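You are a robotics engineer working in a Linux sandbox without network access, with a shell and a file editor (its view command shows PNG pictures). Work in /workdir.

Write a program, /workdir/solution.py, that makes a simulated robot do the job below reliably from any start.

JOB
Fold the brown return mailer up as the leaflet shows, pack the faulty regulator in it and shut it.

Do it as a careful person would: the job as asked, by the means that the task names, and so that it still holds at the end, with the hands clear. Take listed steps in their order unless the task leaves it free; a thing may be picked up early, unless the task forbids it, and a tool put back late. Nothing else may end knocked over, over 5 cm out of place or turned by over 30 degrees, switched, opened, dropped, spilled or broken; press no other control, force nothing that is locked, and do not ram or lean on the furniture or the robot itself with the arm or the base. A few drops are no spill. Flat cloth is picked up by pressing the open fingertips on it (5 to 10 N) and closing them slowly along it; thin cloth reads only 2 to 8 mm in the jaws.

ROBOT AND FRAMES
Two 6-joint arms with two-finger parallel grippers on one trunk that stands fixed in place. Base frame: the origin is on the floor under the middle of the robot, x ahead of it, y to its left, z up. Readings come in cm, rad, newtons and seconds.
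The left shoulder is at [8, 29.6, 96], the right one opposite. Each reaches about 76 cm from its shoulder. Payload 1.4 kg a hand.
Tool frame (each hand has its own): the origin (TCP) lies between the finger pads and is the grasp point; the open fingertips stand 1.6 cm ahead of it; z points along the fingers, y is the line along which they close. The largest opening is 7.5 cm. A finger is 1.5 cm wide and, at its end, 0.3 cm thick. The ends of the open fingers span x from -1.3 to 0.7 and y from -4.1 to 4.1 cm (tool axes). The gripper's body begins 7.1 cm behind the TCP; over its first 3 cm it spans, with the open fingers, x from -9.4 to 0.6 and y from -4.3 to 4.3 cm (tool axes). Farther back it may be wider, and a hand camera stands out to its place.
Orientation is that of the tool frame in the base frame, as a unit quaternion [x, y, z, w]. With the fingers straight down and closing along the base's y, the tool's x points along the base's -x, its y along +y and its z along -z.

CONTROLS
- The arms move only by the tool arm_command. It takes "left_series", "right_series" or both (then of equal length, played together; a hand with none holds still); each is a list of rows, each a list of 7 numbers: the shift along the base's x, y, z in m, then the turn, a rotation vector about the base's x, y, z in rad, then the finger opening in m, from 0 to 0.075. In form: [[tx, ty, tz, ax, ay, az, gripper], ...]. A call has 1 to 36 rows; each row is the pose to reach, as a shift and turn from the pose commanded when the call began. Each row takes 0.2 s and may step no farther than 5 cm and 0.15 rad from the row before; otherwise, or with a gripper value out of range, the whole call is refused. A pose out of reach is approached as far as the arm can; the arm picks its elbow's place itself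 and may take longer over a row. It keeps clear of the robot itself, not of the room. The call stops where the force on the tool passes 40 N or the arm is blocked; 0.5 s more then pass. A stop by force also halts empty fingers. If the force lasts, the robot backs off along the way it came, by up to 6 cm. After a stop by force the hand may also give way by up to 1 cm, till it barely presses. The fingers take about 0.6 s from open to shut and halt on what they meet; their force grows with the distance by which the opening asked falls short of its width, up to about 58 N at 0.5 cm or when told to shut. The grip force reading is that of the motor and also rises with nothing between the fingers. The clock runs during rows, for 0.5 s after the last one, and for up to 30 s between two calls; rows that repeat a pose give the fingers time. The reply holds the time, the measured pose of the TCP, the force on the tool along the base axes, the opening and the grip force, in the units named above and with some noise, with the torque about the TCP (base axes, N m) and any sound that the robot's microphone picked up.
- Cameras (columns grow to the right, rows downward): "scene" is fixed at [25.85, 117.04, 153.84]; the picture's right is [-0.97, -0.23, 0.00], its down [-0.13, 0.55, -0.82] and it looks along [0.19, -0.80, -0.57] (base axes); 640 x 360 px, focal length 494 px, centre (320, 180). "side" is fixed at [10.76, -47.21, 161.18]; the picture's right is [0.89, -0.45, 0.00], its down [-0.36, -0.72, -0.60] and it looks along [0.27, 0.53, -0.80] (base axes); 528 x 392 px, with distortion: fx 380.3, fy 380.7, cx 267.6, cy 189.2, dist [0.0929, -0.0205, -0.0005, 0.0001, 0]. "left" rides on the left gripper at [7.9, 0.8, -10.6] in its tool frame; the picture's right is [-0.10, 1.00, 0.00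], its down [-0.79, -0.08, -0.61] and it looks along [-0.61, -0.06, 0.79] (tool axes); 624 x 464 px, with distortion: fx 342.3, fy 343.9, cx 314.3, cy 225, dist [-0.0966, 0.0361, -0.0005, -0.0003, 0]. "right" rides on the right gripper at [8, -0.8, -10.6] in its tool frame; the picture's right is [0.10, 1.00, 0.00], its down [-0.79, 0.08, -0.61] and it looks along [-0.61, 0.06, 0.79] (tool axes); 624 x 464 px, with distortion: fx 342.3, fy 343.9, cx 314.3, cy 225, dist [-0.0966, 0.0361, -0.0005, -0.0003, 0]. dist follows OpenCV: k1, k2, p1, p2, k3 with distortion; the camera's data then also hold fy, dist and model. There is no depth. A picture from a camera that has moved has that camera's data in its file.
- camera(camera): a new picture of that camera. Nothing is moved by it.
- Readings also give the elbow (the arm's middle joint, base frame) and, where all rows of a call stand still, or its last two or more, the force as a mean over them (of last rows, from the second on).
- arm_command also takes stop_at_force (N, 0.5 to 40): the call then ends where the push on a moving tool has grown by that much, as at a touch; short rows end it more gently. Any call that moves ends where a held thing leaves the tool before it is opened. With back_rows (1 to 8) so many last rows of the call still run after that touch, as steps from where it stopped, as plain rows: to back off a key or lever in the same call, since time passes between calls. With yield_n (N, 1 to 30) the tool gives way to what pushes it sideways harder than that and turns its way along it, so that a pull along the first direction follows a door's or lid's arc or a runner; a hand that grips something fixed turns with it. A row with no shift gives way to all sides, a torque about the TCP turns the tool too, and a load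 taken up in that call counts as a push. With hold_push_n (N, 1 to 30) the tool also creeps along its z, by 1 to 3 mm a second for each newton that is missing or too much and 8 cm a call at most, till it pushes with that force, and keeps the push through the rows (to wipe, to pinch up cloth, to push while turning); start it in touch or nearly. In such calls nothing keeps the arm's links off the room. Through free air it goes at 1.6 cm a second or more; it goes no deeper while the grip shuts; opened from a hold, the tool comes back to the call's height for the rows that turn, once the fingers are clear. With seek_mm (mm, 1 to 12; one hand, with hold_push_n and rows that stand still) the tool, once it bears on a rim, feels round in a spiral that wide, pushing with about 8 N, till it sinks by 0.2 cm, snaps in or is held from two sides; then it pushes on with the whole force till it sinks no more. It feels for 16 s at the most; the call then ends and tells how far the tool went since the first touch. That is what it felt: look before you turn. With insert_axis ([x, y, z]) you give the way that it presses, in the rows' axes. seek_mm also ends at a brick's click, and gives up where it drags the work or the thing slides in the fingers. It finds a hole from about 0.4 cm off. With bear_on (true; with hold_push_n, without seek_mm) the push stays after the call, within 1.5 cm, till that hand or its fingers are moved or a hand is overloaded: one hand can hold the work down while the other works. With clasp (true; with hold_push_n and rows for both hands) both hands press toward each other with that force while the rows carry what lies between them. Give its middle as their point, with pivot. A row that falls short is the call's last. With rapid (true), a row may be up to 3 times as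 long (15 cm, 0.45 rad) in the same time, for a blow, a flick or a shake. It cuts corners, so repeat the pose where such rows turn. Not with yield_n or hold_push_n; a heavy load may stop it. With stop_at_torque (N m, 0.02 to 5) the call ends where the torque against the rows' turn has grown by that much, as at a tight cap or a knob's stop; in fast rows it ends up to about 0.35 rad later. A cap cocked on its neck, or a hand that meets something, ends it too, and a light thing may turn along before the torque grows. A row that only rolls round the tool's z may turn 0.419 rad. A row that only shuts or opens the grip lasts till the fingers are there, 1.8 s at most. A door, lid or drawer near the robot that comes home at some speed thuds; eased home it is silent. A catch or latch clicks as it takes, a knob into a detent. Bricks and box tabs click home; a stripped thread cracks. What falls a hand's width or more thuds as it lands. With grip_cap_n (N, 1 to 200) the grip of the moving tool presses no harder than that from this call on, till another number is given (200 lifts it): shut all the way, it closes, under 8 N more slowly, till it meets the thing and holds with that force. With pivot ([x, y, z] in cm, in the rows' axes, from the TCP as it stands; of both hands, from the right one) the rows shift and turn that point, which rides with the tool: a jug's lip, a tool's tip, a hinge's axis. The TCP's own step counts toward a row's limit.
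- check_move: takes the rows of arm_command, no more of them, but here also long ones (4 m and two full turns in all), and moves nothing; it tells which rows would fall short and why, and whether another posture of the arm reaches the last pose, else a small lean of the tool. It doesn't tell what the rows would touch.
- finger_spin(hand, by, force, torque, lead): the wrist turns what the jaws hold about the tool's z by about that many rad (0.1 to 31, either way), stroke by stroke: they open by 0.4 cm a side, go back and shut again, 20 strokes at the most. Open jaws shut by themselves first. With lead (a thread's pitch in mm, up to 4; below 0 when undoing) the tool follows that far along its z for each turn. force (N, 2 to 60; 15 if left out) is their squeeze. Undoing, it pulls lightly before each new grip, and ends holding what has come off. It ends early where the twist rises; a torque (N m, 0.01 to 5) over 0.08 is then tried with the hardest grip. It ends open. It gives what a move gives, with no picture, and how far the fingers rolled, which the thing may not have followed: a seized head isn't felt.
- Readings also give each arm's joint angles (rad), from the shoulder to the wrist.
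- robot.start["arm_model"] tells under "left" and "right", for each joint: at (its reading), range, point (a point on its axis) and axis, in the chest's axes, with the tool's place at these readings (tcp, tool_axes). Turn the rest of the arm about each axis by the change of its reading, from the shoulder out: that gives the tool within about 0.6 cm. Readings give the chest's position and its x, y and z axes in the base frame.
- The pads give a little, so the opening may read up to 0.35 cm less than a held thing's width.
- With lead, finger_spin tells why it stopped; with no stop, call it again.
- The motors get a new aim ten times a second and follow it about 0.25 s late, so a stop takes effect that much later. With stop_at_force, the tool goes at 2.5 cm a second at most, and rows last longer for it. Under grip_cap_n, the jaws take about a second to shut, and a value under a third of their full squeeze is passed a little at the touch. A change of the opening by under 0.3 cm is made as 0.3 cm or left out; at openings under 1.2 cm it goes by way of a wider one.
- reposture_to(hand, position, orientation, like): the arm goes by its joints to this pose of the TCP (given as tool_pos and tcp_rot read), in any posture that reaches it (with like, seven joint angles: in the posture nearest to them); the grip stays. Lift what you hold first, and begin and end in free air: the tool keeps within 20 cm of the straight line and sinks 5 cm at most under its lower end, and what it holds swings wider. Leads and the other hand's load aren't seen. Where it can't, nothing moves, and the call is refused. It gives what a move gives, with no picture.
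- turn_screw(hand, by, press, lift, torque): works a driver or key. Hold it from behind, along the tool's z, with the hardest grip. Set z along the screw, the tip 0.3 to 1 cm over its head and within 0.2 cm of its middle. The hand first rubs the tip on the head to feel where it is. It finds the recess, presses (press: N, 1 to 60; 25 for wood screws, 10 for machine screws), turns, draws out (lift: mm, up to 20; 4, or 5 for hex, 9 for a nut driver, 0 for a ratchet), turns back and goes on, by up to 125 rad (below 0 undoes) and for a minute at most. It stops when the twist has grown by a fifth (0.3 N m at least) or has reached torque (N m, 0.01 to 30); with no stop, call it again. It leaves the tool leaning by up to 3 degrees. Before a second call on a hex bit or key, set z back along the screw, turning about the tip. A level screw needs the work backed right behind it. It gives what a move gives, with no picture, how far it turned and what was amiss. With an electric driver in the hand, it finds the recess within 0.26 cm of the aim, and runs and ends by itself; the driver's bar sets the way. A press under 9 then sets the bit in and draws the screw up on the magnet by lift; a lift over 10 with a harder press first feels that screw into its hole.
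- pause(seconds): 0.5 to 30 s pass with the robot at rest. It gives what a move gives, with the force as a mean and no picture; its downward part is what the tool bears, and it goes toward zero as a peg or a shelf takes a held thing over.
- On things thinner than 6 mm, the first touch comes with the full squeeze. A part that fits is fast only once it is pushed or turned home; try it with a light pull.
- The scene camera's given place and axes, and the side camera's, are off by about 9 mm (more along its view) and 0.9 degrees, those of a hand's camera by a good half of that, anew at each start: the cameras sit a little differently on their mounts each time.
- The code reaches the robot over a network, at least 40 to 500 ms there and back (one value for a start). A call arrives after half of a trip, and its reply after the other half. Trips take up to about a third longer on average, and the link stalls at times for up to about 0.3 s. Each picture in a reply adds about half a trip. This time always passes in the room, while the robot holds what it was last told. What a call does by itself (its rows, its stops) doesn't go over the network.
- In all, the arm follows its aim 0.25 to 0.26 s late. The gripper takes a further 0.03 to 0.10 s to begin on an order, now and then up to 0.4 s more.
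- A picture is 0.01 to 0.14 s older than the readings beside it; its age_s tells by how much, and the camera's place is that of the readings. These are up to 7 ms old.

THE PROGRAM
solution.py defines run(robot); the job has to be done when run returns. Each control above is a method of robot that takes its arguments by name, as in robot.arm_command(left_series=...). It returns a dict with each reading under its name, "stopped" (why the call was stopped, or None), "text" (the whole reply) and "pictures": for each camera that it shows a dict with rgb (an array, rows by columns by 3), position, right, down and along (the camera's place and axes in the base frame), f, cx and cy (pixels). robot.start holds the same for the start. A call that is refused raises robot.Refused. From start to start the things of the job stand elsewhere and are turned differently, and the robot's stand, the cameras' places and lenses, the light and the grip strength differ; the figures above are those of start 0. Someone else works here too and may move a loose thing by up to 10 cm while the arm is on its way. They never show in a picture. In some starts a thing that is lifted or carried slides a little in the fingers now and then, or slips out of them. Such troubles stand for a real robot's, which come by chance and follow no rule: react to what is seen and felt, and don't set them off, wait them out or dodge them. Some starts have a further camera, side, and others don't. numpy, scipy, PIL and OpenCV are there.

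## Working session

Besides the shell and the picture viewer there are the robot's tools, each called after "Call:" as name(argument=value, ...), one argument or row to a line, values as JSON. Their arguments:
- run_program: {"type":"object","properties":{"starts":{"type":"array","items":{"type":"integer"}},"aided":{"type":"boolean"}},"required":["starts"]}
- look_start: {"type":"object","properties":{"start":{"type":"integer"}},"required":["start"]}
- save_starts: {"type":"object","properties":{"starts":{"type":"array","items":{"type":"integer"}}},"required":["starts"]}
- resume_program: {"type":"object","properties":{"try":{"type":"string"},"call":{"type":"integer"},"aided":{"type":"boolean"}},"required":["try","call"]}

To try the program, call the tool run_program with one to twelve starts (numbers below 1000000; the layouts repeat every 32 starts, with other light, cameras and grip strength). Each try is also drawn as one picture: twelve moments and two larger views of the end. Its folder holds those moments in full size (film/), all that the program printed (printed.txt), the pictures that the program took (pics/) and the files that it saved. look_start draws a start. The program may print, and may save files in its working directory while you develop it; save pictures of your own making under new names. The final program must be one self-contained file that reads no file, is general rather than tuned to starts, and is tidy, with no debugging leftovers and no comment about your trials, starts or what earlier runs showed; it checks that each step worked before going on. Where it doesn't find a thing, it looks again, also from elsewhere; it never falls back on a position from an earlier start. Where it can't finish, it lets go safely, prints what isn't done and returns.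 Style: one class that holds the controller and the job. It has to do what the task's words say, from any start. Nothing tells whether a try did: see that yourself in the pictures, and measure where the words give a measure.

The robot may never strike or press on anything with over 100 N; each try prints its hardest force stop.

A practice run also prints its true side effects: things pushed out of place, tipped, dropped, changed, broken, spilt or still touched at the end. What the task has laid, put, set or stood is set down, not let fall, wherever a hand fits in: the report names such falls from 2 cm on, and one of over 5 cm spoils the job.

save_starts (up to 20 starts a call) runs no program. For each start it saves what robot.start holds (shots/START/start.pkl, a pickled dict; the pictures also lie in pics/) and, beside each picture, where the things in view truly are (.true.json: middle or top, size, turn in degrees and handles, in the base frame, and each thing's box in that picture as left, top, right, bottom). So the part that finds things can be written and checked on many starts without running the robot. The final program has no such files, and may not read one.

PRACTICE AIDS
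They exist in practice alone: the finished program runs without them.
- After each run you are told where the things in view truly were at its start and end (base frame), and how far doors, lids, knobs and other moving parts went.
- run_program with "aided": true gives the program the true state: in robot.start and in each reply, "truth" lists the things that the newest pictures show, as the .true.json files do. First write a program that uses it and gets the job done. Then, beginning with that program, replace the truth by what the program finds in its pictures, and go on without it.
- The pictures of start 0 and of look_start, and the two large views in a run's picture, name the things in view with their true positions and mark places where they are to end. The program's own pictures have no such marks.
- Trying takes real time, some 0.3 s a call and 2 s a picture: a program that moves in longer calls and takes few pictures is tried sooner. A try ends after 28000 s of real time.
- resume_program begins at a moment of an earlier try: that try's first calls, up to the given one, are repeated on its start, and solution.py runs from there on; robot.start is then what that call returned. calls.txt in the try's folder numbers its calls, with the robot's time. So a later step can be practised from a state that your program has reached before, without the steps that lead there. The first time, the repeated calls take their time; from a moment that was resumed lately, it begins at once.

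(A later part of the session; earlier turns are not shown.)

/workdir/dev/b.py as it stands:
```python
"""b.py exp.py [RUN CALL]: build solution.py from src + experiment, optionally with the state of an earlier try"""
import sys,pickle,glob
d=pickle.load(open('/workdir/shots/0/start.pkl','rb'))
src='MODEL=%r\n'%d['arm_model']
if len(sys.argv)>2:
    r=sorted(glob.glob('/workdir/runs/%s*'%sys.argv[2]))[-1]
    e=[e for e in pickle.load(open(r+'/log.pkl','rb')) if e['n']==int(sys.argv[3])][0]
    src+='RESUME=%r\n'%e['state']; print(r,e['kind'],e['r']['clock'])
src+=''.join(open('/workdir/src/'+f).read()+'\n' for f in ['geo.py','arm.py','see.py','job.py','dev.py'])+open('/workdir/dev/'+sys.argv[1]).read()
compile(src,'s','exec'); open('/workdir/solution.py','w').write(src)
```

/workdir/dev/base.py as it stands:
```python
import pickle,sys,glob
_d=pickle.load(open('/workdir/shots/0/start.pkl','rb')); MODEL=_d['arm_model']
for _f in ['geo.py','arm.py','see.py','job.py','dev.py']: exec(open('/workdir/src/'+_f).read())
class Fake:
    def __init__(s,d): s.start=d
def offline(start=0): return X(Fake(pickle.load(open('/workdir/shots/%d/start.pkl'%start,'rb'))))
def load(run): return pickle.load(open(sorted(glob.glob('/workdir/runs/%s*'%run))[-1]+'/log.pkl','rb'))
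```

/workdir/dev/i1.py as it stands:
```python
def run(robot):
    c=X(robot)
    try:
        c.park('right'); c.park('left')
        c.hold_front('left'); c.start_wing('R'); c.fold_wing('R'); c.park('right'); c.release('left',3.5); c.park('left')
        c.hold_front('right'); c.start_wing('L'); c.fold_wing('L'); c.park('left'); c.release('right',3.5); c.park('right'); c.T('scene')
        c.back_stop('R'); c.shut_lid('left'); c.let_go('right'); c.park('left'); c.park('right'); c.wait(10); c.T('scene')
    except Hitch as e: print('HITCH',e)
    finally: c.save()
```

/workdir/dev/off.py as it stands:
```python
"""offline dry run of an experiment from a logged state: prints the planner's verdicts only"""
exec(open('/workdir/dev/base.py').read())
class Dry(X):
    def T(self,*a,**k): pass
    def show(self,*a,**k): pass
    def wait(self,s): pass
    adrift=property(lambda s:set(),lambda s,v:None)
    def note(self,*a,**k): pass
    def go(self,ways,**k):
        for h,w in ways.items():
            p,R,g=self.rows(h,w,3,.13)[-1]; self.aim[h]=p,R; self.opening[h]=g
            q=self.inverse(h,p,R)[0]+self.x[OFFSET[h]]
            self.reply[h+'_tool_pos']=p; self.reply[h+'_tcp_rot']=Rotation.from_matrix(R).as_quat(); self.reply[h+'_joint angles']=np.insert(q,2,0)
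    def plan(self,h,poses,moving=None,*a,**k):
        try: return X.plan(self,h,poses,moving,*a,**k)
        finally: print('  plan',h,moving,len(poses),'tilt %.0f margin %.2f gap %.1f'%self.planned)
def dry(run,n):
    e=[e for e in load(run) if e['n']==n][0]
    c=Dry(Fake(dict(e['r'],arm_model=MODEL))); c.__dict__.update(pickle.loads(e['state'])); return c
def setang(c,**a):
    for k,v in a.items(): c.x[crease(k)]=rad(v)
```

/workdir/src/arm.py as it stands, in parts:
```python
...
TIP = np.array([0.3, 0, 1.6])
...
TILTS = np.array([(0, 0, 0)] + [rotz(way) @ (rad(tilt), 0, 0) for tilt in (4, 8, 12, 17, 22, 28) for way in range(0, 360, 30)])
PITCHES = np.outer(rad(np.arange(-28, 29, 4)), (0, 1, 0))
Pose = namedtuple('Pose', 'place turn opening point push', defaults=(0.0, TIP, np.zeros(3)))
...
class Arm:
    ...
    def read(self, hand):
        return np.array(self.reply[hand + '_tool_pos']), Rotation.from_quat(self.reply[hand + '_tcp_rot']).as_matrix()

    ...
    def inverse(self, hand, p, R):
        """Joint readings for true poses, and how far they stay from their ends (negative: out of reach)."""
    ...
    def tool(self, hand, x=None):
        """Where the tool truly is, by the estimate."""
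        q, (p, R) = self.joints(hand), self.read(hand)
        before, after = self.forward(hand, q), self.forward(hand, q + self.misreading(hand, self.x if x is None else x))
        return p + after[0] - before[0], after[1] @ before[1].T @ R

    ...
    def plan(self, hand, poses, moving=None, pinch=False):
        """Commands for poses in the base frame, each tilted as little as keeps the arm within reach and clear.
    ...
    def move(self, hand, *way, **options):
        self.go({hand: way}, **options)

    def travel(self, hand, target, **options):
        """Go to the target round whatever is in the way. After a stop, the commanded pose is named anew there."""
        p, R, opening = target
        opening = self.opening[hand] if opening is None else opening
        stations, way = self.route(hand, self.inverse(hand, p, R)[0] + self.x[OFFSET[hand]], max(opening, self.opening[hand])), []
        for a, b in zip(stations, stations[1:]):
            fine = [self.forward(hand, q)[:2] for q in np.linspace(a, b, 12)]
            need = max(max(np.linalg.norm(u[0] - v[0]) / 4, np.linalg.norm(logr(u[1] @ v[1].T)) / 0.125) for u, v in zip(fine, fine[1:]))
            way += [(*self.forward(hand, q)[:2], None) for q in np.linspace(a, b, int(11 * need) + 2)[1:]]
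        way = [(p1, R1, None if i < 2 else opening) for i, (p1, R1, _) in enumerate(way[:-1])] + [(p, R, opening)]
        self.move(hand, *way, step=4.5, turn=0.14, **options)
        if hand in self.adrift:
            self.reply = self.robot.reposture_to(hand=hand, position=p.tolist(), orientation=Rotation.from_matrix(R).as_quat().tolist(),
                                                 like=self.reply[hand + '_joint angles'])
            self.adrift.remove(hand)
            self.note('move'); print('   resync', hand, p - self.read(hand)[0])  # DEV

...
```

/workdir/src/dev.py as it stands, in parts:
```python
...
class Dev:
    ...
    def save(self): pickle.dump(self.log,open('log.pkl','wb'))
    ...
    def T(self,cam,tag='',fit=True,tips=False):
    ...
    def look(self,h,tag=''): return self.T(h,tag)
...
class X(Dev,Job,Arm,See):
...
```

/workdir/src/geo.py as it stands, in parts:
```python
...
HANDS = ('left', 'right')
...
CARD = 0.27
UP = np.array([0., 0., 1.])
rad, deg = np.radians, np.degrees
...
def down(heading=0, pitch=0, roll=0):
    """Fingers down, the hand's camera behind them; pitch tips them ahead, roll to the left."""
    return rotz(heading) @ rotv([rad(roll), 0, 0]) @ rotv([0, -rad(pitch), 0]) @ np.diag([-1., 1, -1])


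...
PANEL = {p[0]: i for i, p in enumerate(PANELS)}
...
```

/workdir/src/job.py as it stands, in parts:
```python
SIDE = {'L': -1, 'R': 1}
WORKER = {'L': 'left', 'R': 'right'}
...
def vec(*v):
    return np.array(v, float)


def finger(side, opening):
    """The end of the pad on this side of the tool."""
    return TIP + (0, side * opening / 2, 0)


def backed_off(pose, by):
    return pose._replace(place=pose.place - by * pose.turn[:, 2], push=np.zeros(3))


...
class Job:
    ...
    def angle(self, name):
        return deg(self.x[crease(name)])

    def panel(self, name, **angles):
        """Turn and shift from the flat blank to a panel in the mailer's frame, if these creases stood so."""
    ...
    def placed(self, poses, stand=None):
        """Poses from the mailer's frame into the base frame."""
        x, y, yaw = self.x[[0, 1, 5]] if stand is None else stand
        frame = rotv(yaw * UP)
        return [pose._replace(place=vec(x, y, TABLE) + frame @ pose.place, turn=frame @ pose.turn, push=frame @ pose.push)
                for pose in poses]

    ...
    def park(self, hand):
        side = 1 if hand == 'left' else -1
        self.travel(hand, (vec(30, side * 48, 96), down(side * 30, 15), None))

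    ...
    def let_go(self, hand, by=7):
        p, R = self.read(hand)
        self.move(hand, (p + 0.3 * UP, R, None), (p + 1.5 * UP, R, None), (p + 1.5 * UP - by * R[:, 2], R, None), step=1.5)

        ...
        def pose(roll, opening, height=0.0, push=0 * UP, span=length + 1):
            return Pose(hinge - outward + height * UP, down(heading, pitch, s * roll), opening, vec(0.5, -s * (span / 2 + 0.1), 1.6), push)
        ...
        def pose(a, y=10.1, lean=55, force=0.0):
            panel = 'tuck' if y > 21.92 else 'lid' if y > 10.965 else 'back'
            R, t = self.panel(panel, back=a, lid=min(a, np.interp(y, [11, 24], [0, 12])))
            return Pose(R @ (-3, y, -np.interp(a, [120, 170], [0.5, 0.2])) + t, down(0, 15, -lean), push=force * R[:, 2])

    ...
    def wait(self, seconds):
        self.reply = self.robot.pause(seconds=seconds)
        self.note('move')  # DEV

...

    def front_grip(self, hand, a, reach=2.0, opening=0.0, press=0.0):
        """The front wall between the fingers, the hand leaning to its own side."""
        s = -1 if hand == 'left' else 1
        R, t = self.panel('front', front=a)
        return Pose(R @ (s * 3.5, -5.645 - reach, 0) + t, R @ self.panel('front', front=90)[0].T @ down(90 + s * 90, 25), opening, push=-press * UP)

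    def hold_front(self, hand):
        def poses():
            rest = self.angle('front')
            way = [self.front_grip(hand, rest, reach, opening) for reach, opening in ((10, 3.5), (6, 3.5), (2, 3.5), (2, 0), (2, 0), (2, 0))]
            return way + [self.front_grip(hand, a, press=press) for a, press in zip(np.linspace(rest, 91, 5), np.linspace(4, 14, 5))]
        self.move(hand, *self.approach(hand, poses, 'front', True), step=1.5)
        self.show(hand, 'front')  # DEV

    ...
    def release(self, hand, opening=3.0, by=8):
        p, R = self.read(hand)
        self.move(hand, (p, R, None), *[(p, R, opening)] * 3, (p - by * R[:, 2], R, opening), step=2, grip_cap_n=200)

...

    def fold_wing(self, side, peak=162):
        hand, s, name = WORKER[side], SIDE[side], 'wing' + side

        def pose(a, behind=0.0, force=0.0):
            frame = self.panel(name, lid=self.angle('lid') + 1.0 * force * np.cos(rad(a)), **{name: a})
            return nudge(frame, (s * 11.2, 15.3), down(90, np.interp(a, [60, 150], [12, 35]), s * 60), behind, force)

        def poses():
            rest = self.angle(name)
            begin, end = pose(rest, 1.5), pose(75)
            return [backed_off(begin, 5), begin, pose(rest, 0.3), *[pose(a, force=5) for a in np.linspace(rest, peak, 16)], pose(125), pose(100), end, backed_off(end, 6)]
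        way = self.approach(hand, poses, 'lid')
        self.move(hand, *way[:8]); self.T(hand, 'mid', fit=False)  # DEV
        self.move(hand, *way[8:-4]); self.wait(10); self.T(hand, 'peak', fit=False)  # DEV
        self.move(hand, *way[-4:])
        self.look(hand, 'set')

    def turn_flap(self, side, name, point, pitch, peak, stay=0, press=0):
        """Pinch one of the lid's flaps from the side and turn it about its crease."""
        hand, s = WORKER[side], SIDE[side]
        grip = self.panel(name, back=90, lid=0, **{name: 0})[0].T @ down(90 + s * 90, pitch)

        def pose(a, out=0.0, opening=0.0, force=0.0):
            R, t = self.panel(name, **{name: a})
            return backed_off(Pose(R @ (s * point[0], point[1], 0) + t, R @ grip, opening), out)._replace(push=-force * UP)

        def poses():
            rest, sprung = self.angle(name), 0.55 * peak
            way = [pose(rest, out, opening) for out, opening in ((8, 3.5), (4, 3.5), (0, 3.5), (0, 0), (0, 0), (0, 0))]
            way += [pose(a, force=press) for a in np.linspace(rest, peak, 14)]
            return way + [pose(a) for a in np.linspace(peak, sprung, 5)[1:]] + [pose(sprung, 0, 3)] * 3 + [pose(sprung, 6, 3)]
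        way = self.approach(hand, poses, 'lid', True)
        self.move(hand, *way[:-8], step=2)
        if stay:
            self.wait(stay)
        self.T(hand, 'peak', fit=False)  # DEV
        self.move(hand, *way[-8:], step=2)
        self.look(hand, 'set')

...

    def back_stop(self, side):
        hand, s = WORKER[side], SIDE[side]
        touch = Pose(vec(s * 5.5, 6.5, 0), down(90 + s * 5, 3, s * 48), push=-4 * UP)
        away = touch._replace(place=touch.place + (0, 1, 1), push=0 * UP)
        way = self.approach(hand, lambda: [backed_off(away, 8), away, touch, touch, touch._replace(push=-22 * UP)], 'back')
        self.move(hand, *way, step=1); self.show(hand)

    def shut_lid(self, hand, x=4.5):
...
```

View /workdir/dev/m.png

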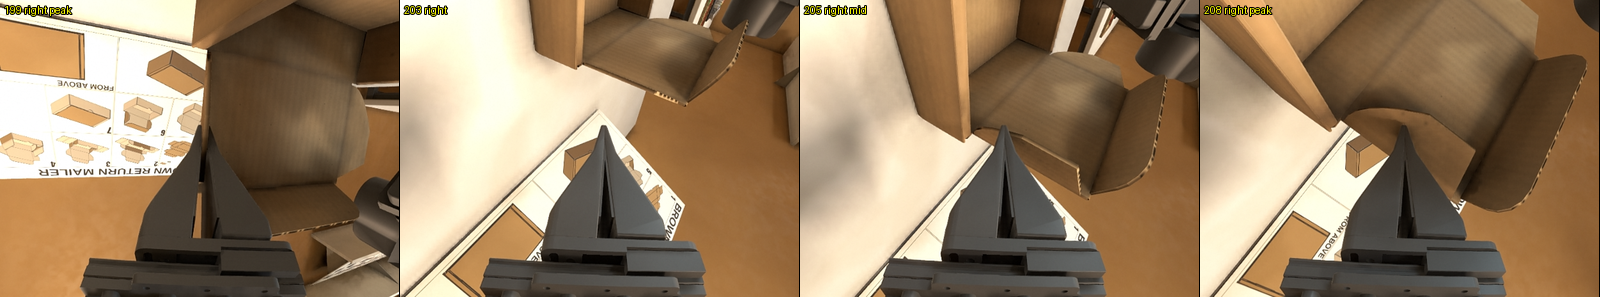

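```bash
cd /workdir; python3 - <<'E'
s=open('src/arm.py').read()
s=s.replace('''    def travel(self''','''    def insist(self, hand, pose, most=1.5):
        """Make up for what the soft joints give under load, by no more than so far."""
        begin = self.aim[hand][0]
        for _ in range(3):
            p, R = self.tool(hand)
            miss = pose.place - p - R @ pose.point
            if np.linalg.norm(miss) < 0.15:
                return
            shift = self.aim[hand][0] + miss - begin
            self.move(hand, (begin + shift * min(1, most / np.linalg.norm(shift)), None, None))

    def travel(self''')
open('src/arm.py','w').write(s)
s=open('src/job.py').read()
s=s.replace("self.move(hand, *way[8:-4]); self.wait(10)","self.move(hand, *way[8:-4]); self.insist(hand, *self.placed([pose(peak, force=5)])); self.wait(10)").replace("peak=162","peak=158")
s=s.replace("rest, sprung = self.angle(name), 0.55 * peak","rest, sprung = max(self.angle(name), 15), 0.55 * peak").replace("((8, 3.5), (4, 3.5), (0, 3.5), (0, 0), (0, 0), (0, 0))]\n            way += [pose(a, force=press)","((8, 4.5), (4, 4.5), (0, 4.5), (0, 0), (0, 0), (0, 0))]\n            way += [pose(a, force=press)")
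open('src/job.py','w').write(s)
E
cat > dev/stands.py <<'E'
exec(open('/workdir/dev/off.py').read())
class Got(Exception): pass
class Rec(Dry):
    def approach(self,h,make,moving=None,pinch=False,**k): self.got=(h,make(),moving,pinch); raise Got
def record(c,f,*a,**ang):
    setang(c,**ang)
    try: f(*a)
    except Got: pass
    return c.got
def need(c,got,stand):
    "least tilt (deg) with joint margin > .08, ignoring clearance"
    h,poses,moving,pinch=got
    place,turn,opening,point,push=(np.array(k) for k in zip(*c.placed(poses,stand)))
    tl=PITCHES if pinch else TILTS; R=Rotation.from_rotvec(tl).as_matrix(); R=turn[:,None]@R if pinch else R@turn[:,None]
    m=c.inverse(h,place[:,None]-(R@point[:,None,:,None])[...,0],R)[1]>.08
    if pinch: m=m.all(0)[None]
    return np.where(m,deg(np.linalg.norm(tl,axis=1)),99).min(1).max()
if __name__=='__main__':
    c=dry('047',188); c.__class__=Rec; c.x[22:]=0; S={}
    for k in PANEL:
        if k!='floor': setang(c,**{k:0})
    setang(c,back=88,front=60,tuck=20)
    for sd in 'LR':
        s=SIDE[sd]; h=WORKER[sd]
        S['hold'+sd]=record(c,c.hold_front,h)
        S['peel'+sd]=record(c,c.peel,h,'inner'+sd,(s*15.305,-1),(s,0),5.2,90,20,11,25,35)
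        S['fear'+sd]=record(c,c.fold_ear,'front',sd,front=90)
        S['bear'+sd]=record(c,c.fold_ear,'back',sd,**{'backear'+sd:-30})
        S['sq'+sd]=record(c,c.square_back_wall,sd)
        S['roll'+sd]=record(c,c.roll_in,sd,**{'inner'+sd:9})
        S['ridge'+sd]=record(c,c.press_ridge,sd)
        S['tuck'+sd]=record(c,c.fold_tuck,sd)
        S['wing1'+sd]=record(c,c.start_wing,sd)
        S['wing2'+sd]=record(c,c.fold_wing,sd,**{'wing'+sd:35})
        S['stop'+sd]=record(c,c.back_stop,sd)
        S['shut'+sd]=record(c,c.shut_lid,h,tuck=65); setang(c,tuck=20,front=60)
    print(' '*14,' '.join('%6s'%k for k in S))
    for x in (38,42,46):
        for y in (0,8,15,22):
            for yaw in (-90,-75):
                print('%3d %3d %4d  '%(x,y,yaw),' '.join('%6s'%('%d'%round(t) if t>0 else '.') for t in [need(c,g,(x,y,rad(yaw))) for g in S.values()]))
E
python3 dev/stands.py | sed 's/    / /g'
```

```text
    holdL  peelL  fearL  bearL sqL  rollL ridgeL  tuckL wing1L wing2L  stopL  shutL  holdR  peelR  fearR  bearR sqR  rollR ridgeR  tuckR wing1R wing2R  stopR  shutR
 38   0  -90  .   .   .   .   .   .   .  99   .   .   .   8   .   .   .   .   .   .   .  99   .   .   .   .
 38   0  -75  .   .   8   .   .   .   .  99   .   .   .   4   .   .   .   4  12   .   .  99   .   .   .   4
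 38   8  -90  .   .   .   .   .   .   .  99   .   .   .   .   .   .   .   .   .   .   .  99   .   .   .   4
 38   8  -75  .   .   8   .   .   .   .  99   .   .   .   .   .   .   .   4  17   .   .  99   .   .   4  12
 38  15  -90  .   .   .   .   4   .   .  99   .   .   .   .   .   .   .   .   .   .   .  99   .   .   .  17
 38  15  -75  .   .   .   .   .   .   .  99   .   .   .   .   .   .   .   4  22   .   .  99   .   .   8  22
 38  22  -90  8   .   .   8  17   .   .  99  12   4   .   .   .  12   .   .   .   .   .  99   .   .   .  28
 38  22  -75  8   .   .   .   .   .   .  99   .   .   .   .   .   8   .  12  28   .   .   .   .   .  22  99
 42   0  -90  .   .   .   .   .   .   .  99   .   .   .  12   .   .   .   .   .   .   .  99   .   .   .   4
 42   0  -75  .   .   .   .   .   .   .  99   .   .   .  12   .   .   .  17  28   .   .  99   .   .  12   8
 42   8  -90  .   .   .   .   4   .   .  99   .   .   .   4   .   .   .   .   .   .   .  99   .   .   .  12
 42   8  -75  .   .   .   .   .   .   .  99   .   .   .   4   .   .   .  17  28   .   .  99   .   .  17  17
 42  15  -90  .   .   .   4  12   .   .  99   .   .   .   .   .   4   .   .   4   .   .  99   .   .   .  22
 42  15  -75  .   .   .   .   .   .   .  99   .   .   .   .   .   .   .  17  99   .   .   4   .   .  22  28
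 42  22  -90  .   .   .  12  22   .   .  99  12   8   8   .   .  17   .   .  12   .   4  99   .   .   8  99
 42  22  -75  .   .   .   .   4   .   .  99   .   .   .   .   4  12   .  28  99   .   4   .   .   .  99  99
 46   0  -90  .   .   .   .  12   .   .  99   .   .   .  22   .   .   .   .  12   .   .  99   .   .   .  12
 46   0  -75  .   .   .   .   .   .   .  99   .   .   .  17   .   .   .  28  99   .   .  99   .   8  22  17
 46   8  -90  .   .   .   4  17   .   .  99   .   .   4  12   .   .   .   .  12   .   .  99   .   .   4  17
 46   8  -75  .   .   .   .   .   .   .  99   .   .   .  12   .   .   .  28  99   .   .  99   .   4  28  28
 46  15  -90  .   .   .  12  22   .   .  99   .   .   8   8   .   8   .   .  17   .   .  99   .   .   8  28
 46  15  -75  .   .   .   .   .   .   .  99   .   .   .   4   .   4   .  99  99   .   .   .   .   4  99  99
 46  22  -90  .   .   .  22  28   .   .  99  20  12  17   8   8  22   .   8  28   8   8   8   .   .  22  99
 46  22  -75  .   .   .   .  12   .   .  99   .   .   .   4  12  17   .  99  99   8   8   .   .  12  99  99
```

```bash
cd /workdir; cat > /tmp/t.py <<'E'
exec(open('/workdir/dev/stands.py').read().split("if __name__")[0])
c=dry('047',188); c.x[22:]=0; setang(c,back=90,lid=0)
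for h in HANDS:
  for head in (0,180):
    print(h,'heading',head,'  max tuck angle reachable from 20 for pitch 0..100')
    for stand in ((38,8,-90),(42,8,-90),(42,15,-90),(42,22,-90),(46,15,-90),(42,15,-100),(42,15,-80)):
        o=[]
        for pitch in range(0,101,10):
            grip=c.panel('tuck',tuck=0)[0].T@down(head,pitch); s=1 if head else -1
            P=[]
            for a in range(20,131,5):
                R,t=c.panel('tuck',tuck=a); P.append(Pose(R@(s*4.5,23.4,0)+t,R@grip))
            P=c.placed(P,(*stand[:2],rad(stand[2])))
            m=np.array([c.inverse(h,p.place-p.turn@TIP,p.turn)[1] for p in P])>.1
            o.append(15+5*np.argmin(np.r_[m,False]))
        print('  ',stand,np.array(o))
E
python3 /tmp/t.py
```

```text
left heading 0   max tuck angle reachable from 20 for pitch 0..100
   (38, 8, -90) [80 80 75 75 75 75 75 75 75 15 15]
   (42, 8, -90) [85 80 80 75 75 75 75 80 80 15 15]
   (42, 15, -90) [80 75 75 75 75 75 80 15 15 15 15]
   (42, 22, -90) [75 75 75 75 75 80 15 15 15 15 15]
   (46, 15, -90) [80 80 80 80 80 80 80 85 15 15 15]
   (42, 15, -100) [80 75 75 75 80 80 15 15 15 15 15]
   (42, 15, -80) [80 80 75 75 75 75 75 75 80 15 15]
left heading 180   max tuck angle reachable from 20 for pitch 0..100
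   (38, 8, -90) [15 15 15 15 15 15 15 15 15 15 15]
   (42, 8, -90) [15 15 15 15 15 15 15 15 15 15 15]
   (42, 15, -90) [80 15 15 15 15 15 15 15 15 15 15]
   (42, 22, -90) [75 80 15 15 15 15 15 15 15 15 15]
   (46, 15, -90) [80 15 15 15 15 15 15 15 15 15 15]
   (42, 15, -100) [80 80 15 15 15 15 15 15 15 15 15]
   (42, 15, -80) [15 15 15 15 15 15 15 15 15 15 15]
right heading 0   max tuck angle reachable from 20 for pitch 0..100
   (38, 8, -90) [15 15 15 15 15 15 15 15 15 15 15]
   (42, 8, -90) [15 15 15 15 15 15 15 15 15 15 15]
   (42, 15, -90) [15 15 15 15 15 15 15 15 15 15 15]
   (42, 22, -90) [15 15 15 15 15 15 15 15 15 15 15]
   (46, 15, -90) [15 15 15 15 15 15 15 15 15 15 15]
   (42, 15, -100) [15 15 15 15 15 15 15 15 15 15 15]
   (42, 15, -80) [15 15 15 15 15 15 15 15 15 15 15]
right heading 180   max tuck angle reachable from 20 for pitch 0..100
   (38, 8, -90) [90 90 85 85 80 80 75 75 75 65 15]
   (42, 8, -90) [15 90 90 85 85 80 80 80 85 95 15]
   (42, 15, -90) [ 15  15  95  90  90  90  90  90  95 110  15]
   (42, 22, -90) [ 15  15  15  15 100 100 100 100 115 110 105]
   (46, 15, -90) [ 15  15  15  95  95  90  95  95 110 110  15]
   (42, 15, -100) [15 15 95 95 90 90 85 85 85 95 15]
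   (42, 15, -80) [ 15  15  15  90  90  90  90  95 105 110  15]
```

```bash
cd /workdir; python3 - <<'E'
s=open('src/job.py').read()
a=s.index('    def turn_flap'); b=s.index('    def back_stop')
s=s[:a]+'''    def flap_grip(self, side, name, point, pitch, a, out=0.0, opening=0.0):
        """One of the lid's flaps between the fingers, which come from the side."""
        s, (R, t) = SIDE[side], self.panel(name, **{name: a})
        turn = R @ self.panel(name, back=90, lid=0, **{name: 0})[0].T @ down(90 + s * 90, pitch)
        return backed_off(Pose(R @ (s * point[0], point[1], 0) + t, turn, opening), out)

    def fold_tuck(self, side='R', turned=72, peak=122):
        """Turn the flap in a pinch as far as the wrist goes, then press it on with the outer finger."""
        hand, s = WORKER[side], SIDE[side]

        def grip(*where):
            return self.flap_grip(side, 'tuck', (4.5, 24.9), 70, *where)

        def press(a, opening=3.2, force=0.0):
            R, t = self.panel('tuck', tuck=a)
            return Pose(R @ (s * 5.5, 25.0, -CARD / 2) + t, grip(turned).turn, opening, vec(0.7, -s * opening / 2, 0.6), force * R[:, 2])

        def poses():
            rest = min(self.angle('tuck'), turned)
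            way = [grip(rest, out, opening) for out, opening in ((8, 4), (4, 4), (0, 4), (0, 0), (0, 0), (0, 0))]
            way += [grip(a)._replace(push=-4 * UP) for a in np.linspace(rest, turned, 8)]
            way += [press(turned + 2 * opening, opening, 7) for opening in np.linspace(1.2, 3.2, 5)]
            way += [press(a, force=8) for a in np.linspace(turned + 12, peak, 6)]
            return way + [press(105), press(85), press(58), backed_off(press(58), 6)]
        way = self.approach(hand, poses, 'lid', True)
        self.move(hand, *way[:14], step=2); self.T(hand, 'turned', fit=False)  # DEV
        self.move(hand, *way[14:-4], step=2)
        self.insist(hand, *self.placed([press(peak)]))
        self.wait(8)
        self.T(hand, 'peak', fit=False)  # DEV
        self.move(hand, *way[-4:], step=2)
        self.look(hand, 'set')

    def start_wing(self, side, peak=72):
        hand, name = WORKER[side], 'wing' + side

        def grip(*where):
            return self.flap_grip(side, name, (10.0, 16.6), 60, *where)

        def poses():
            rest = max(self.angle(name), 15)
            way = [grip(rest, out, opening) for out, opening in ((8, 4.5), (4, 4.5), (0, 4.5), (0, 0), (0, 0), (0, 0))]
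            way += [grip(a) for a in np.r_[np.linspace(rest, peak, 8), np.linspace(peak, 38, 5)]]
            return way + [grip(38, 0, 3)] * 3 + [grip(38, 6, 3)]
        self.move(hand, *self.approach(hand, poses, 'lid', True), step=2)
        self.look(hand, 'set')

'''+s[b:]
open('src/job.py','w').write(s)
E
cat > /tmp/t.py <<'E'
exec(open('/workdir/dev/off.py').read())
c=dry('046',179); setang(c,back=90,lid=0)
P=c.flap_grip('R','tuck',(4.5,24.9),70,72); print(P.turn, c.panel('tuck',tuck=72)[0][:,2])
c.let_go('left'); c.park('left'); c.fold_tuck()
E
python3 /tmp/t.py
```

```text
[[ 0.34 -0.   -0.94]
 [ 0.89 -0.31  0.33]
 [-0.29 -0.95 -0.11]] [ 0.   -0.31 -0.95]
  plan right lid 29 tilt 0 margin 0.39 gap 4.6
  plan right lid 29 tilt 0 margin 0.39 gap 4.6
```

```bash
cd /workdir; sed -i "s/^        c.park('right'); c.park('left')$/        c.let_go('left'); c.park('left'); c.fold_tuck(); c.park('right')/" dev/i1.py; python3 dev/b.py i1.py 046 179
```

```text
/workdir/runs/046_start21 pic 442.5
```

Call:
resume_program(
  try="046_start21",
  call=179,
  aided=true,
)

```text
start 21: the program ran to its end; ended at 624 s after 72 calls; force stops 1, the hardest at 52 N; side effects: rp mailer lid is still touched; rp mailer flap is still touched; picture: runs/051_start21/film.png
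truly, at the start (base frame, cm): brown return mailer middle [44.0, 16.5, 74.1], turned -2.0 degrees; faulty regulator middle [47.3, -27.8, 76.0], turned 5.0 degrees; brown return mailer inside top [44.0, 16.9, 74.3], turned -2.0 degrees; brown return mailer left front ear middle [32.3, 8.6, 74.1], turned to -0.0 degrees (shut 90.0, open 0.0); brown return mailer front wall middle [43.8, 8.2, 74.1], turned to 0.0 degrees (shut 90.0, open 0.0); brown return mailer left lid wing middle [34.3, 33.3, 74.1], turned to 0.0 degrees (shut 90.0, open 0.0); regulator tray middle [46.9, -27.8, 74.7], turned 5.0 degrees; brown return mailer left outer wall middle [32.0, 16.8, 74.1], turned to -0.0 degrees (shut 90.0, open 0.0); brown return mailer left wall top middle [29.0, 16.9, 74.1], turned to 0.0 degrees (shut 90.0, open 0.0); brown return mailer tuck flap middle [44.6, 40.7, 74.1], turned to -0.0 degrees (shut 90.0, open 0.0); brown return mailer left inner wall middle [26.1, 17.0, 74.1], turned to 0.0 degrees (shut 90.0, open 0.0); brown return mailer left back ear middle [32.8, 25.0, 74.1], turned to 0.0 degrees (shut 90.0, open 0.0); brown return mailer right front ear middle [55.2, 8.0, 74.1], turned to -0.0 degrees (shut 90.0, open 0.0); brown return mailer lid middle [44.4, 32.9, 74.1], turned to -0.0 degrees (shut 90.0, open 0.0); brown return mailer back wall middle [44.2, 24.8, 74.1], turned to -0.0 degrees (shut 90.0, open 0.0); brown return mailer right outer wall middle [56.0, 16.2, 74.1], turned to -0.0 degrees (shut 90.0, open 0.0)
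truly, at the end (base frame, cm): brown return mailer middle [46.1, 17.8, 74.2], turned -94.0 degrees; faulty regulator middle [47.3, -27.8, 76.0], turned 5.0 degrees; brown return mailer inside top [46.5, 17.8, 74.3], turned -94.0 degrees; brown return mailer tuck flap middle [44.5, 17.9, 90.4], turned to 26.9 degrees (shut 90.0, open 0.0); brown return mailer back wall middle [51.6, 17.5, 76.8], turned to 91.1 degrees (shut 90.0, open 0.0); brown return mailer lid middle [49.0, 17.6, 84.3], turned to 27.2 degrees (shut 90.0, open 0.0); brown return mailer right inner wall middle [45.5, 9.2, 76.8], turned to 85.4 degrees (shut 90.0, open 0.0); brown return mailer right outer wall middle [45.4, 8.5, 76.8], turned to 89.5 degrees (shut 90.0, open 0.0); brown return mailer right lid wing middle [46.9, 8.6, 83.6], turned to 60.2 degrees (shut 90.0, open 0.0); brown return mailer right wall top middle [45.4, 8.8, 79.4], turned to 95.1 degrees (shut 90.0, open 0.0); brown return mailer left lid wing middle [47.9, 26.4, 83.5], turned to 77.3 degrees (shut 90.0, open 0.0); brown return mailer front wall middle [40.4, 18.2, 76.8], turned to 90.6 degrees (shut 90.0, open 0.0); brown return mailer left wall top middle [46.7, 26.8, 79.4], turned to 92.8 degrees (shut 90.0, open 0.0); brown return mailer left outer wall middle [46.7, 27.2, 76.8], turned to 89.5 degrees (shut 90.0, open 0.0); return mailer leaflet middle [79.0, 5.0, 87.3], turned -90.0 degrees; regulator tray middle [46.9, -27.8, 74.7], turned 5.0 degrees
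truly, parts that move: brown return mailer left front ear turns from 90 (shut) to 0 (open) degrees: -0 at the start, -0 to 90 on the way, 89.5 at the end; brown return mailer front wall turns from 90 (shut) to 0 (open) degrees: 0 at the start, 0 to 91.3 on the way, 90.6 at the end; brown return mailer left lid wing turns from 90 (shut) to 0 (open) degrees: 0 at the start, 0 to 140.4 on the way, 77.3 at the end; brown return mailer left outer wall turns from 90 (shut) to 0 (open) degrees: -0 at the start, -0 to 90.5 on the way, 89.5 at the end; brown return mailer left wall top turns from 90 (shut) to 0 (open) degrees: 0 at the start, 0 to 94.3 on the way, 92.8 at the end; brown return mailer tuck flap turns from 90 (shut) to 0 (open) degrees: -0 at the start, -0 to 52 on the way, 26.9 at the end; brown return mailer left inner wall turns from 90 (shut) to 0 (open) degrees: 0 at the start, 0 to 86.4 on the way, 86.4 at the end; brown return mailer left back ear turns from 90 (shut) to 0 (open) degrees: 0 at the start, 0 to 89.5 on the way, 89.5 at the end
   resync left [0.08 0.09 0.07]
   resync right [0.11 0.02 0.07]
#185  r (44.4 18.5 -88)  n33 0.2
#187 turned r (45.2 18.9 -87) front 89 back 91 lid 13 tuck 52 
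#193 peak r (47.1 19.1 -85) lid 38 tuck 30 wingR -5 
#195 set r (45.9 18.7 -91) lid 20 tuck 27 wingR -1 n82 0.1
   plan left front tilt 20 margin 0.42 gap -0.8 1 11
#198  l (46.4 17.8 -92)  n56 0.2
   plan left front tilt 20 margin 0.45 gap -0.7 1 11
#199 front left tip [-3.59 -5.67  1.96] F [ 0.7  -3.78 12.8 ] w 0.22
#201  r (46.4 17.8 -91) front 91 lid 18 n73 0.2
#204 set r (46.5 17.8 -91) lid 20 topR 83 innerR 96 wingR 33 n60 0.2
#206  r (46.5 17.8 -91)  n70 0.2
#208 mid r (46.6 17.8 -91) back 89 lid 14 wingR 58 
#214 peak r (46.7 17.9 -90) back 87 lid -13 wingR 107 
#216 set r (46.7 17.9 -90) back 89 lid -3 wingR 63 n58 0.1
#221  r (46.7 17.9 -90)  n75 0.1
#222 front right tip [ 3.66 -5.74  1.71] F [ 4.1 -3.5 12.7] w 0.22
#224  l (46.7 17.8 -90)  n69 0.3
#227 set l (46.7 17.9 -90) wingL 33 n70 0.2
#229  l (46.7 17.9 -90)  n63 0.3
#231 mid l (46.7 17.9 -90) lid 4 wingL 80 
#235 peak l (46.9 17.7 -91) lid -8 wingL 133 
#237 set l (46.9 17.7 -91) wingL 77 n39 0.3
#241  s (46.9 17.7 -91) lid -2 
   plan right back tilt 17 margin 0.13 gap 0.1 2 5
#243  r (46.9 17.7 -91)  n52 0.1
   plan right back tilt 17 margin 0.15 gap 0.1 2 5
#244  right tip [ 5.77  6.69 -0.44] F [ 2.31 -0.45 19.1 ] w 0.0
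#246  l (46.9 17.7 -91)  n61 0.3
#248 shut l (46.1 17.9 -94) back 91 lid 11 
#248  left tip [ 4.52  5.31 16.47] F [-1.42 -6.92 -0.5 ] w 4.08
#250 shut l (46.1 17.9 -94) lid 28 topR 96 innerR 85 
#250  left tip [ 4.58  1.93 15.13] F [-4.03 -1.18 25.8 ] w 3.46
  #251 ['stopped in row 4 (left hand): the force on the tool passed its limit at 52 N (the readings are from after the ']
HITCH stopped in row 4 (left hand): the force on the tool passed its limit at 52 N (the readings are from after the stop); the commanded pose is now the measured one
```

```bash
cd /workdir
cat > /tmp/t.py <<'E'
exec(open('/workdir/dev/stands.py').read().split("if __name__")[0])
c=dry('047',188); c.x[22:]=0; setang(c,back=90,lid=0); h='right'
for stand,pitch in (((42,15,-90),80),((42,15,-90),40),((42,8,-90),80),((42,8,-90),20)):
    print(stand,pitch)
    for a in (20,70,95,122):
        p=c.placed([c.flap_grip('R','tuck',(4.5,23.4),pitch,a)],(*stand[:2],rad(stand[2])))[0]
        print('  ',a,deg(c.inverse(h,p.place-p.turn@TIP,p.turn)[0]).round())
print('best max angle over pitch, by stand')
for h,sd in (('right','R'),('left','L')):
 for yaw in (-120,-105,-90,-75,-60,-45):
  o=[]
  for x,y in ((38,8),(42,8),(46,8),(50,8),(38,15),(42,15),(46,15),(50,15),(42,22),(46,22)):
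    best=(0,0)
    for pitch in range(0,101,10):
        P=c.placed([c.flap_grip(sd,'tuck',(4.5,23.4),pitch,a) for a in range(20,131,5)],(x,y,rad(yaw)))
        m=np.array([c.inverse(h,p.place-p.turn@TIP,p.turn)[1] for p in P])>.08
        best=max(best,(15+5*np.argmin(np.r_[m,False]),pitch))
    o.append('%3d/%-3d'%best)
  print(h,yaw,' '.join(o))
E
python3 /tmp/t.py
```

```text
(42, 15, -90) 80
   20 [ 31.  38. 105. -36.  36. -34.]
   70 [ 35.  42. 120. -67.  45. -74.]
   95 [ 36.  51. 119. -82.  46. -94.]
   122 [  35.   62.  112.  -92.   43. -116.]
(42, 15, -90) 40
   20 [ 42.  38.  74.  27.  73. -48.]
   70 [ 53.  34. 119. -48. 101. -74.]
   95 [ 54.  53. 119. -86. 104. -94.]
   122 [  51.   77.  100. -112.   96. -115.]
(42, 8, -90) 80
   20 [ 23.  32. 113. -35.  28. -38.]
   70 [ 26.  38. 130. -71.  36. -75.]
   95 [ 27.  48. 129. -89.  37. -94.]
   122 [  26.   61.  121. -101.   35. -114.]
(42, 8, -90) 20
   20 [ 42.  38.  67.  47.  88. -51.]
   70 [ 54.  30. 122. -40. 121. -71.]
   95 [ 56.  53. 123. -91. 126. -95.]
   122 [  52.   81.  100. -124.  115. -118.]
best max angle over pitch, by stand
right -120  90/30   90/40   95/20   95/40   90/50   95/50   95/90  110/100 110/90  110/100
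right -105  90/20   90/30   90/40  110/90   95/20   95/30  110/90  115/80  110/100 115/80 
right -90  90/10  105/90  110/90  110/90  100/90  110/90  110/90  120/80  115/80  115/80 
right -75 110/90   95/80  105/80  110/80  110/90  110/90  125/80  130/80  120/80  130/70 
right -60  90/70   90/60   15/100  15/100 105/80   15/100  15/100  15/100  15/100  15/100
right -45  90/40   90/10   15/100  15/100  15/100  15/100  15/100  15/100  15/100  15/100
left -120  80/40   85/40   85/40   85/30   80/20   80/20   85/20   85/20   80/10   80/10 
left -105  80/60   85/60   85/60   90/60   80/40   80/40   85/40   85/40   80/30   80/30 
left -90  80/10   85/0    85/80   90/80   80/0    80/60   85/70   90/70   80/50   80/50 
left -75  85/10   85/10   85/10   90/90   80/10   85/0    85/0    85/80   80/70   80/70 
left -60  85/20   90/0    90/0    90/10   85/10   85/10   85/10   90/0    85/0    85/0  
left -45  85/30   85/30   90/20   90/20   85/20   85/20   85/20   90/10   85/10   85/10 
```

```bash
cd /workdir; python3 - <<'E'
s=open('src/job.py').read()
s=s.replace("turned=72, peak=122","turned=84, peak=122").replace("(4.5, 24.9), 70,","(4.5, 24.7), 80,").replace("(s * 5.5, 25.0, -CARD / 2)","(s * 5.5, 24.8, -CARD / 2)")
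s=s.replace("[grip(a)._replace(push=-4 * UP) for a in np.linspace(rest, turned, 8)]","[grip(a)._replace(push=vec(0, 2, -2)) for a in np.linspace(rest + 8, turned, 8)]")
s=s.replace("press(turned + 2 * opening, opening, 7)","press(turned + 2 * opening, opening, 8)").replace("[press(105), press(85), press(58)","[press(108, force=5), press(90, force=3), press(60)").replace("backed_off(press(58), 6)","backed_off(press(60), 6)")
a=s.index('    def fold_wing'); b=s.index('    def flap_grip')
s=s[:a]+'''    def fold_wing(self, side, peak=154):
        """Slide the open fingers over wing and lid from the side, so that one finger backs the lid."""
        hand, s, name = WORKER[side], SIDE[side], 'wing' + side
        turn = down(90 + s * 80, 70)

        def pose(a, behind=0.0, slack=0.0, force=0.0):
            R, t = self.panel(name, **{name: a})
            lid, origin = self.panel('lid')
            place = R @ (s * np.interp(a, [90, 150], [11.2, 11.5]), 16.0, -CARD / 2 - behind) + t
            opening = (place - origin) @ lid[:, 2] + CARD / 2 + slack
            return Pose(place, turn, opening, vec(0.3, s * opening / 2, 1.6), force * R[:, 2] * (1, a < 90, 1))

        def poses():
            rest = self.angle(name)
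            begin, end = pose(rest, 0.8, 2.5), pose(75, 0, 1.5)
            way = [backed_off(begin, 5), begin]
            way += [pose(a, 0, np.interp(a, [45, 90, 105], [2, 0.7, 0]), np.interp(a, [rest, 70], [2, 7])) for a in np.linspace(rest, peak, 16)]
            return way + [pose(130, 0, 0.4), pose(105, 0, 1), end, backed_off(end, 6)]
        way = self.approach(hand, poses, 'lid')
        self.move(hand, *way[:10]); self.T(hand, 'mid', fit=False)  # DEV
        self.move(hand, *way[10:-4]); self.wait(10); self.T(hand, 'peak', fit=False)  # DEV
        self.move(hand, *way[-4:])
        self.look(hand, 'set')

'''+s[b:]
s=s.replace("def front_grip(self, hand, a, reach=2.0, opening=0.0, press=0.0):","def front_grip(self, hand, a, pitch, reach=2.0, opening=0.0, press=0.0):").replace("down(90 + s * 90, 25), opening, push","down(90 + s * 90, pitch), opening, push")
s=s.replace("def hold_front(self, hand):","def hold_front(self, hand, pitch=25):").replace("self.front_grip(hand, rest, reach","self.front_grip(hand, rest, pitch, reach").replace("self.front_grip(hand, a, press=press)","self.front_grip(hand, a, pitch, press=press)")
open('src/job.py','w').write(s)
E
cat > /tmp/t.py <<'E'
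exec(open('/workdir/dev/off.py').read())
c=dry('046',179); setang(c,back=90,lid=0)
print(down(170,70)[:,1], down(10,70)[:,1])
c.let_go('left'); c.hold_front('left',45); c.fold_tuck(); setang(c,tuck=70,wingR=35,wingL=35); c.fold_wing('R'); c.park('right'); c.park('left'); c.fold_wing('L')
E
python3 /tmp/t.py
cat > dev/i1.py <<'E'
def run(robot):
    c=X(robot)
    try:
        c.let_go('left'); c.hold_front('left',45); c.fold_tuck()
        c.start_wing('R'); c.fold_wing('R'); c.park('right'); c.release('left',3.5); c.park('left')
        c.hold_front('right',35); c.start_wing('L'); c.fold_wing('L'); c.park('left'); c.release('right',3.5); c.park('right'); c.T('scene')
        c.back_stop('R'); c.shut_lid('left'); c.let_go('right'); c.park('left'); c.park('right'); c.wait(10); c.T('scene')
    except Hitch as e: print('HITCH',e)
    finally: c.save()
E
python3 dev/b.py i1.py 046 179
```

```text
[-0.17 -0.98  0.  ] [-0.17  0.98  0.  ]
  plan left front 11 tilt 0 margin 0.47 gap 0.8
  plan left front 11 tilt 0 margin 0.47 gap 0.8
  plan right lid 29 tilt 0 margin 0.21 gap 3.9
  plan right lid 29 tilt 0 margin 0.21 gap 3.9
  plan right lid 22 tilt 0 margin 0.65 gap 5.3
  plan right lid 22 tilt 0 margin 0.65 gap 5.3
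  plan left lid 22 tilt 12 margin 0.12 gap 6.3
  plan left lid 22 tilt 12 margin 0.12 gap 6.3
/workdir/runs/046_start21 pic 442.5
```

```bash
cd /workdir; sed -i 's/def fold_wing(self, side, peak=154)/def fold_wing(self, side, peak=148)/' src/job.py; python3 dev/b.py i1.py 046 179
```

```text
/workdir/runs/046_start21 pic 442.5
```

Call:
resume_program(
  try="046_start21",
  call=179,
  aided=true,
)

```text
start 21: the program ran to its end; ended at 642 s after 86 calls; force stops 0; side effects: none; picture: runs/052_start21/film.png
truly, at the start (base frame, cm): brown return mailer middle [44.0, 16.5, 74.1], turned -2.0 degrees; faulty regulator middle [47.3, -27.8, 76.0], turned 5.0 degrees; brown return mailer inside top [44.0, 16.9, 74.3], turned -2.0 degrees; brown return mailer left front ear middle [32.3, 8.6, 74.1], turned to -0.0 degrees (shut 90.0, open 0.0); brown return mailer front wall middle [43.8, 8.2, 74.1], turned to 0.0 degrees (shut 90.0, open 0.0); brown return mailer left lid wing middle [34.3, 33.3, 74.1], turned to 0.0 degrees (shut 90.0, open 0.0); regulator tray middle [46.9, -27.8, 74.7], turned 5.0 degrees; brown return mailer left outer wall middle [32.0, 16.8, 74.1], turned to -0.0 degrees (shut 90.0, open 0.0); brown return mailer left wall top middle [29.0, 16.9, 74.1], turned to 0.0 degrees (shut 90.0, open 0.0); brown return mailer tuck flap middle [44.6, 40.7, 74.1], turned to -0.0 degrees (shut 90.0, open 0.0); brown return mailer left inner wall middle [26.1, 17.0, 74.1], turned to 0.0 degrees (shut 90.0, open 0.0); brown return mailer left back ear middle [32.8, 25.0, 74.1], turned to 0.0 degrees (shut 90.0, open 0.0); brown return mailer right front ear middle [55.2, 8.0, 74.1], turned to -0.0 degrees (shut 90.0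, open 0.0); brown return mailer lid middle [44.4, 32.9, 74.1], turned to -0.0 degrees (shut 90.0, open 0.0); brown return mailer back wall middle [44.2, 24.8, 74.1], turned to -0.0 degrees (shut 90.0, open 0.0); brown return mailer right outer wall middle [56.0, 16.2, 74.1], turned to -0.0 degrees (shut 90.0, open 0.0)
truly, at the end (base frame, cm): brown return mailer middle [44.1, 18.6, 74.1], turned -91.0 degrees; faulty regulator middle [47.3, -27.8, 76.0], turned 5.0 degrees; brown return mailer inside top [44.5, 18.5, 74.3], turned -91.0 degrees; brown return mailer left wall top middle [44.2, 27.6, 79.4], turned to 92.6 degrees (shut 90.0, open 0.0); brown return mailer left outer wall middle [44.3, 27.9, 76.8], turned to 89.5 degrees (shut 90.0, open 0.0); brown return mailer left lid wing middle [44.2, 26.7, 77.3], turned to 92.8 degrees (shut 90.0, open 0.0); regulator tray middle [46.9, -27.8, 74.7], turned 5.0 degrees; brown return mailer front wall middle [38.4, 18.7, 76.8], turned to 89.1 degrees (shut 90.0, open 0.0); brown return mailer tuck flap middle [38.7, 18.7, 76.7], turned to 88.5 degrees (shut 90.0, open 0.0); brown return mailer lid middle [44.1, 18.6, 79.2], turned to 91.0 degrees (shut 90.0, open 0.0); brown return mailer back wall middle [49.6, 18.4, 76.8], turned to 91.4 degrees (shut 90.0, open 0.0); brown return mailer right wall top middle [43.9, 9.5, 79.5], turned to 79.9 degrees (shut 90.0, open 0.0); brown return mailer right lid wing middle [43.9, 10.5, 77.3], turned to 93.7 degrees (shut 90.0, open 0.0); brown return mailer right front ear middle [40.7, 9.6, 76.7], turned to 89.5 degrees (shut 90.0, open 0.0); brown return mailer right inner wall middle [43.9, 9.9, 77.0], turned to 99.2 degrees (shut 90.0, open 0.0); brown return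 mailer right outer wall middle [43.9, 9.2, 76.8], turned to 89.6 degrees (shut 90.0, open 0.0)
truly, parts that move: brown return mailer left front ear turns from 90 (shut) to 0 (open) degrees: -0 at the start, -0 to 90 on the way, 89.5 at the end; brown return mailer front wall turns from 90 (shut) to 0 (open) degrees: 0 at the start, 0 to 91 on the way, 89.1 at the end; brown return mailer left lid wing turns from 90 (shut) to 0 (open) degrees: 0 at the start, 0 to 155.8 on the way, 92.8 at the end; brown return mailer left outer wall turns from 90 (shut) to 0 (open) degrees: -0 at the start, -0 to 90.5 on the way, 89.5 at the end; brown return mailer left wall top turns from 90 (shut) to 0 (open) degrees: 0 at the start, 0 to 94.3 on the way, 92.6 at the end; brown return mailer tuck flap turns from 90 (shut) to 0 (open) degrees: -0 at the start, -0 to 125.6 on the way, 88.5 at the end; brown return mailer left inner wall turns from 90 (shut) to 0 (open) degrees: 0 at the start, 0 to 86.7 on the way, 86.7 at the end; brown return mailer left back ear turns from 90 (shut) to 0 (open) degrees: 0 at the start, 0 to 89.5 on the way, 89.5 at the end
   resync left [-0.   -0.1  -0.01]
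#183  l (44.4 18.5 -88)  n69 0.2
#184 front left tip [-3.7  -5.63  2.03] F [ 0.1 -3.2 15.9] w 0.23
   resync right [0.09 0.05 0.01]
#187  r (44.5 18.5 -88) front 91 n15 0.1
#189 turned r (44.5 18.5 -88) lid 1 tuck 86 
#195 peak r (44.5 18.5 -88) tuck 126 
#197 set r (44.5 18.5 -88) lid -1 tuck 74 n57 0.1
#199  r (44.5 18.5 -88)  n72 0.2
#202 set r (44.6 18.5 -87) wingR 33 n63 0.1
#204  r (44.6 18.5 -87)  n53 0.2
#206 mid r (44.6 18.5 -87) wingR 102 
#209 peak r (44.7 18.6 -87) back 90 lid 1 wingR 157 
#211 set r (44.7 18.6 -87) lid -2 wingR 94 n36 0.1
#216  r (44.7 18.6 -87)  n90 0.4
#217 front right tip [ 3.73 -5.73  1.81] F [ 0.69  1.46 15.9 ] w 0.23
#219  l (45.0 18.6 -87)  n62 0.3
#222 set l (44.9 18.6 -87) wingL 33 n64 0.3
#224  l (44.9 18.6 -87)  n47 0.5
#226 mid l (45.0 18.6 -87) wingL 104 
#229 peak l (45.1 18.4 -88) lid 1 topL 93 wingL 156 
#231 set l (45.1 18.4 -88) wingL 93 n40 0.2
#235  s (45.1 18.5 -88) lid -2 
   plan right back tilt 17 margin 0.14 gap 0.2 2 5
#237  r (45.1 18.5 -88)  n29 0.2
   plan right back tilt 17 margin 0.14 gap 0.2 2 5
#238  right tip [ 5.61  6.67 -0.42] F [ 1.93  1.04 19.8 ] w 0.0
#240  l (45.1 18.5 -88)  n34 0.1
#242 shut l (45.1 18.5 -88) lid 4 tuck 96 
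#242  left tip [ 4.62  3.5  16.16] F [1.43 7.66 4.1 ] w 4.14
#244 shut l (45.1 18.5 -88) lid 24 tuck 112 
#244  left tip [ 4.72  0.08 13.52] F [0.94 4.77 5.3 ] w 3.48
#246 shut l (45.3 18.5 -88) lid 50 tuck 116 
#246  left tip [ 4.71 -2.34 10.32] F [0.55 1.18 3.9 ] w 3.48
#248 shut l (45.4 18.5 -88) lid 64 
#248  left tip [ 4.74 -3.27  8.49] F [ 1.43  3.15 -0.2 ] w 3.48
#250 shut l (45.6 18.6 -89) lid 72 tuck 113 
#250  left tip [ 4.78 -3.45  7.03] F [-0.01 -0.6   3.6 ] w 3.85
#252 shut l (44.1 18.5 -91) front 89 lid 82 tuck 97 
#252  left tip [ 4.71 -3.87  6.21] F [-0.31 -4.71  3.  ] w 5.05
#254 shut l (44.1 18.6 -91) lid 91 tuck 88 
#254  left tip [ 4.75 -4.17  5.31] F [-0.33 -3.41 16.7 ] w 5.03
#256 up l (44.1 18.6 -91)  
#256  left tip [ 4.77 -4.    5.61] F [1.47 1.63 0.3 ] w 5.04
#258 up l (44.1 18.6 -91)  
#258  left tip [ 4.68 -4.18  6.66] F [ 0.49  0.61 -1.7 ] w 5.04
#260 up l (44.1 18.6 -91)  
#260  left tip [ 4.72 -4.08 10.19] F [ 1.09  0.72 -3.2 ] w 5.04
#265  s (44.1 18.6 -91)
```

```bash
cd /workdir
cat > dev/i2.py <<'E'
def run(robot):
    c=X(robot)
    try:
        for p,R in (((36,-28,92),down(0,0)),((44,-28,86),down(0,0)),((47,-34,84),down(90,0)),((38,-28,80),down(0,35)),((47,-38,80),down(90,35))):
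            c.travel('right',c.plan('right',[Pose(vec(*p),R,7.5)])[0]); c.T('right',fit=False)
        print([t for t in c.truth if 'regul' in t['name']])
    except Hitch as e: print('HITCH',e)
    finally: c.save()
E
python3 dev/b.py i2.py 046 179
```

```text
/workdir/runs/046_start21 pic 442.5
```

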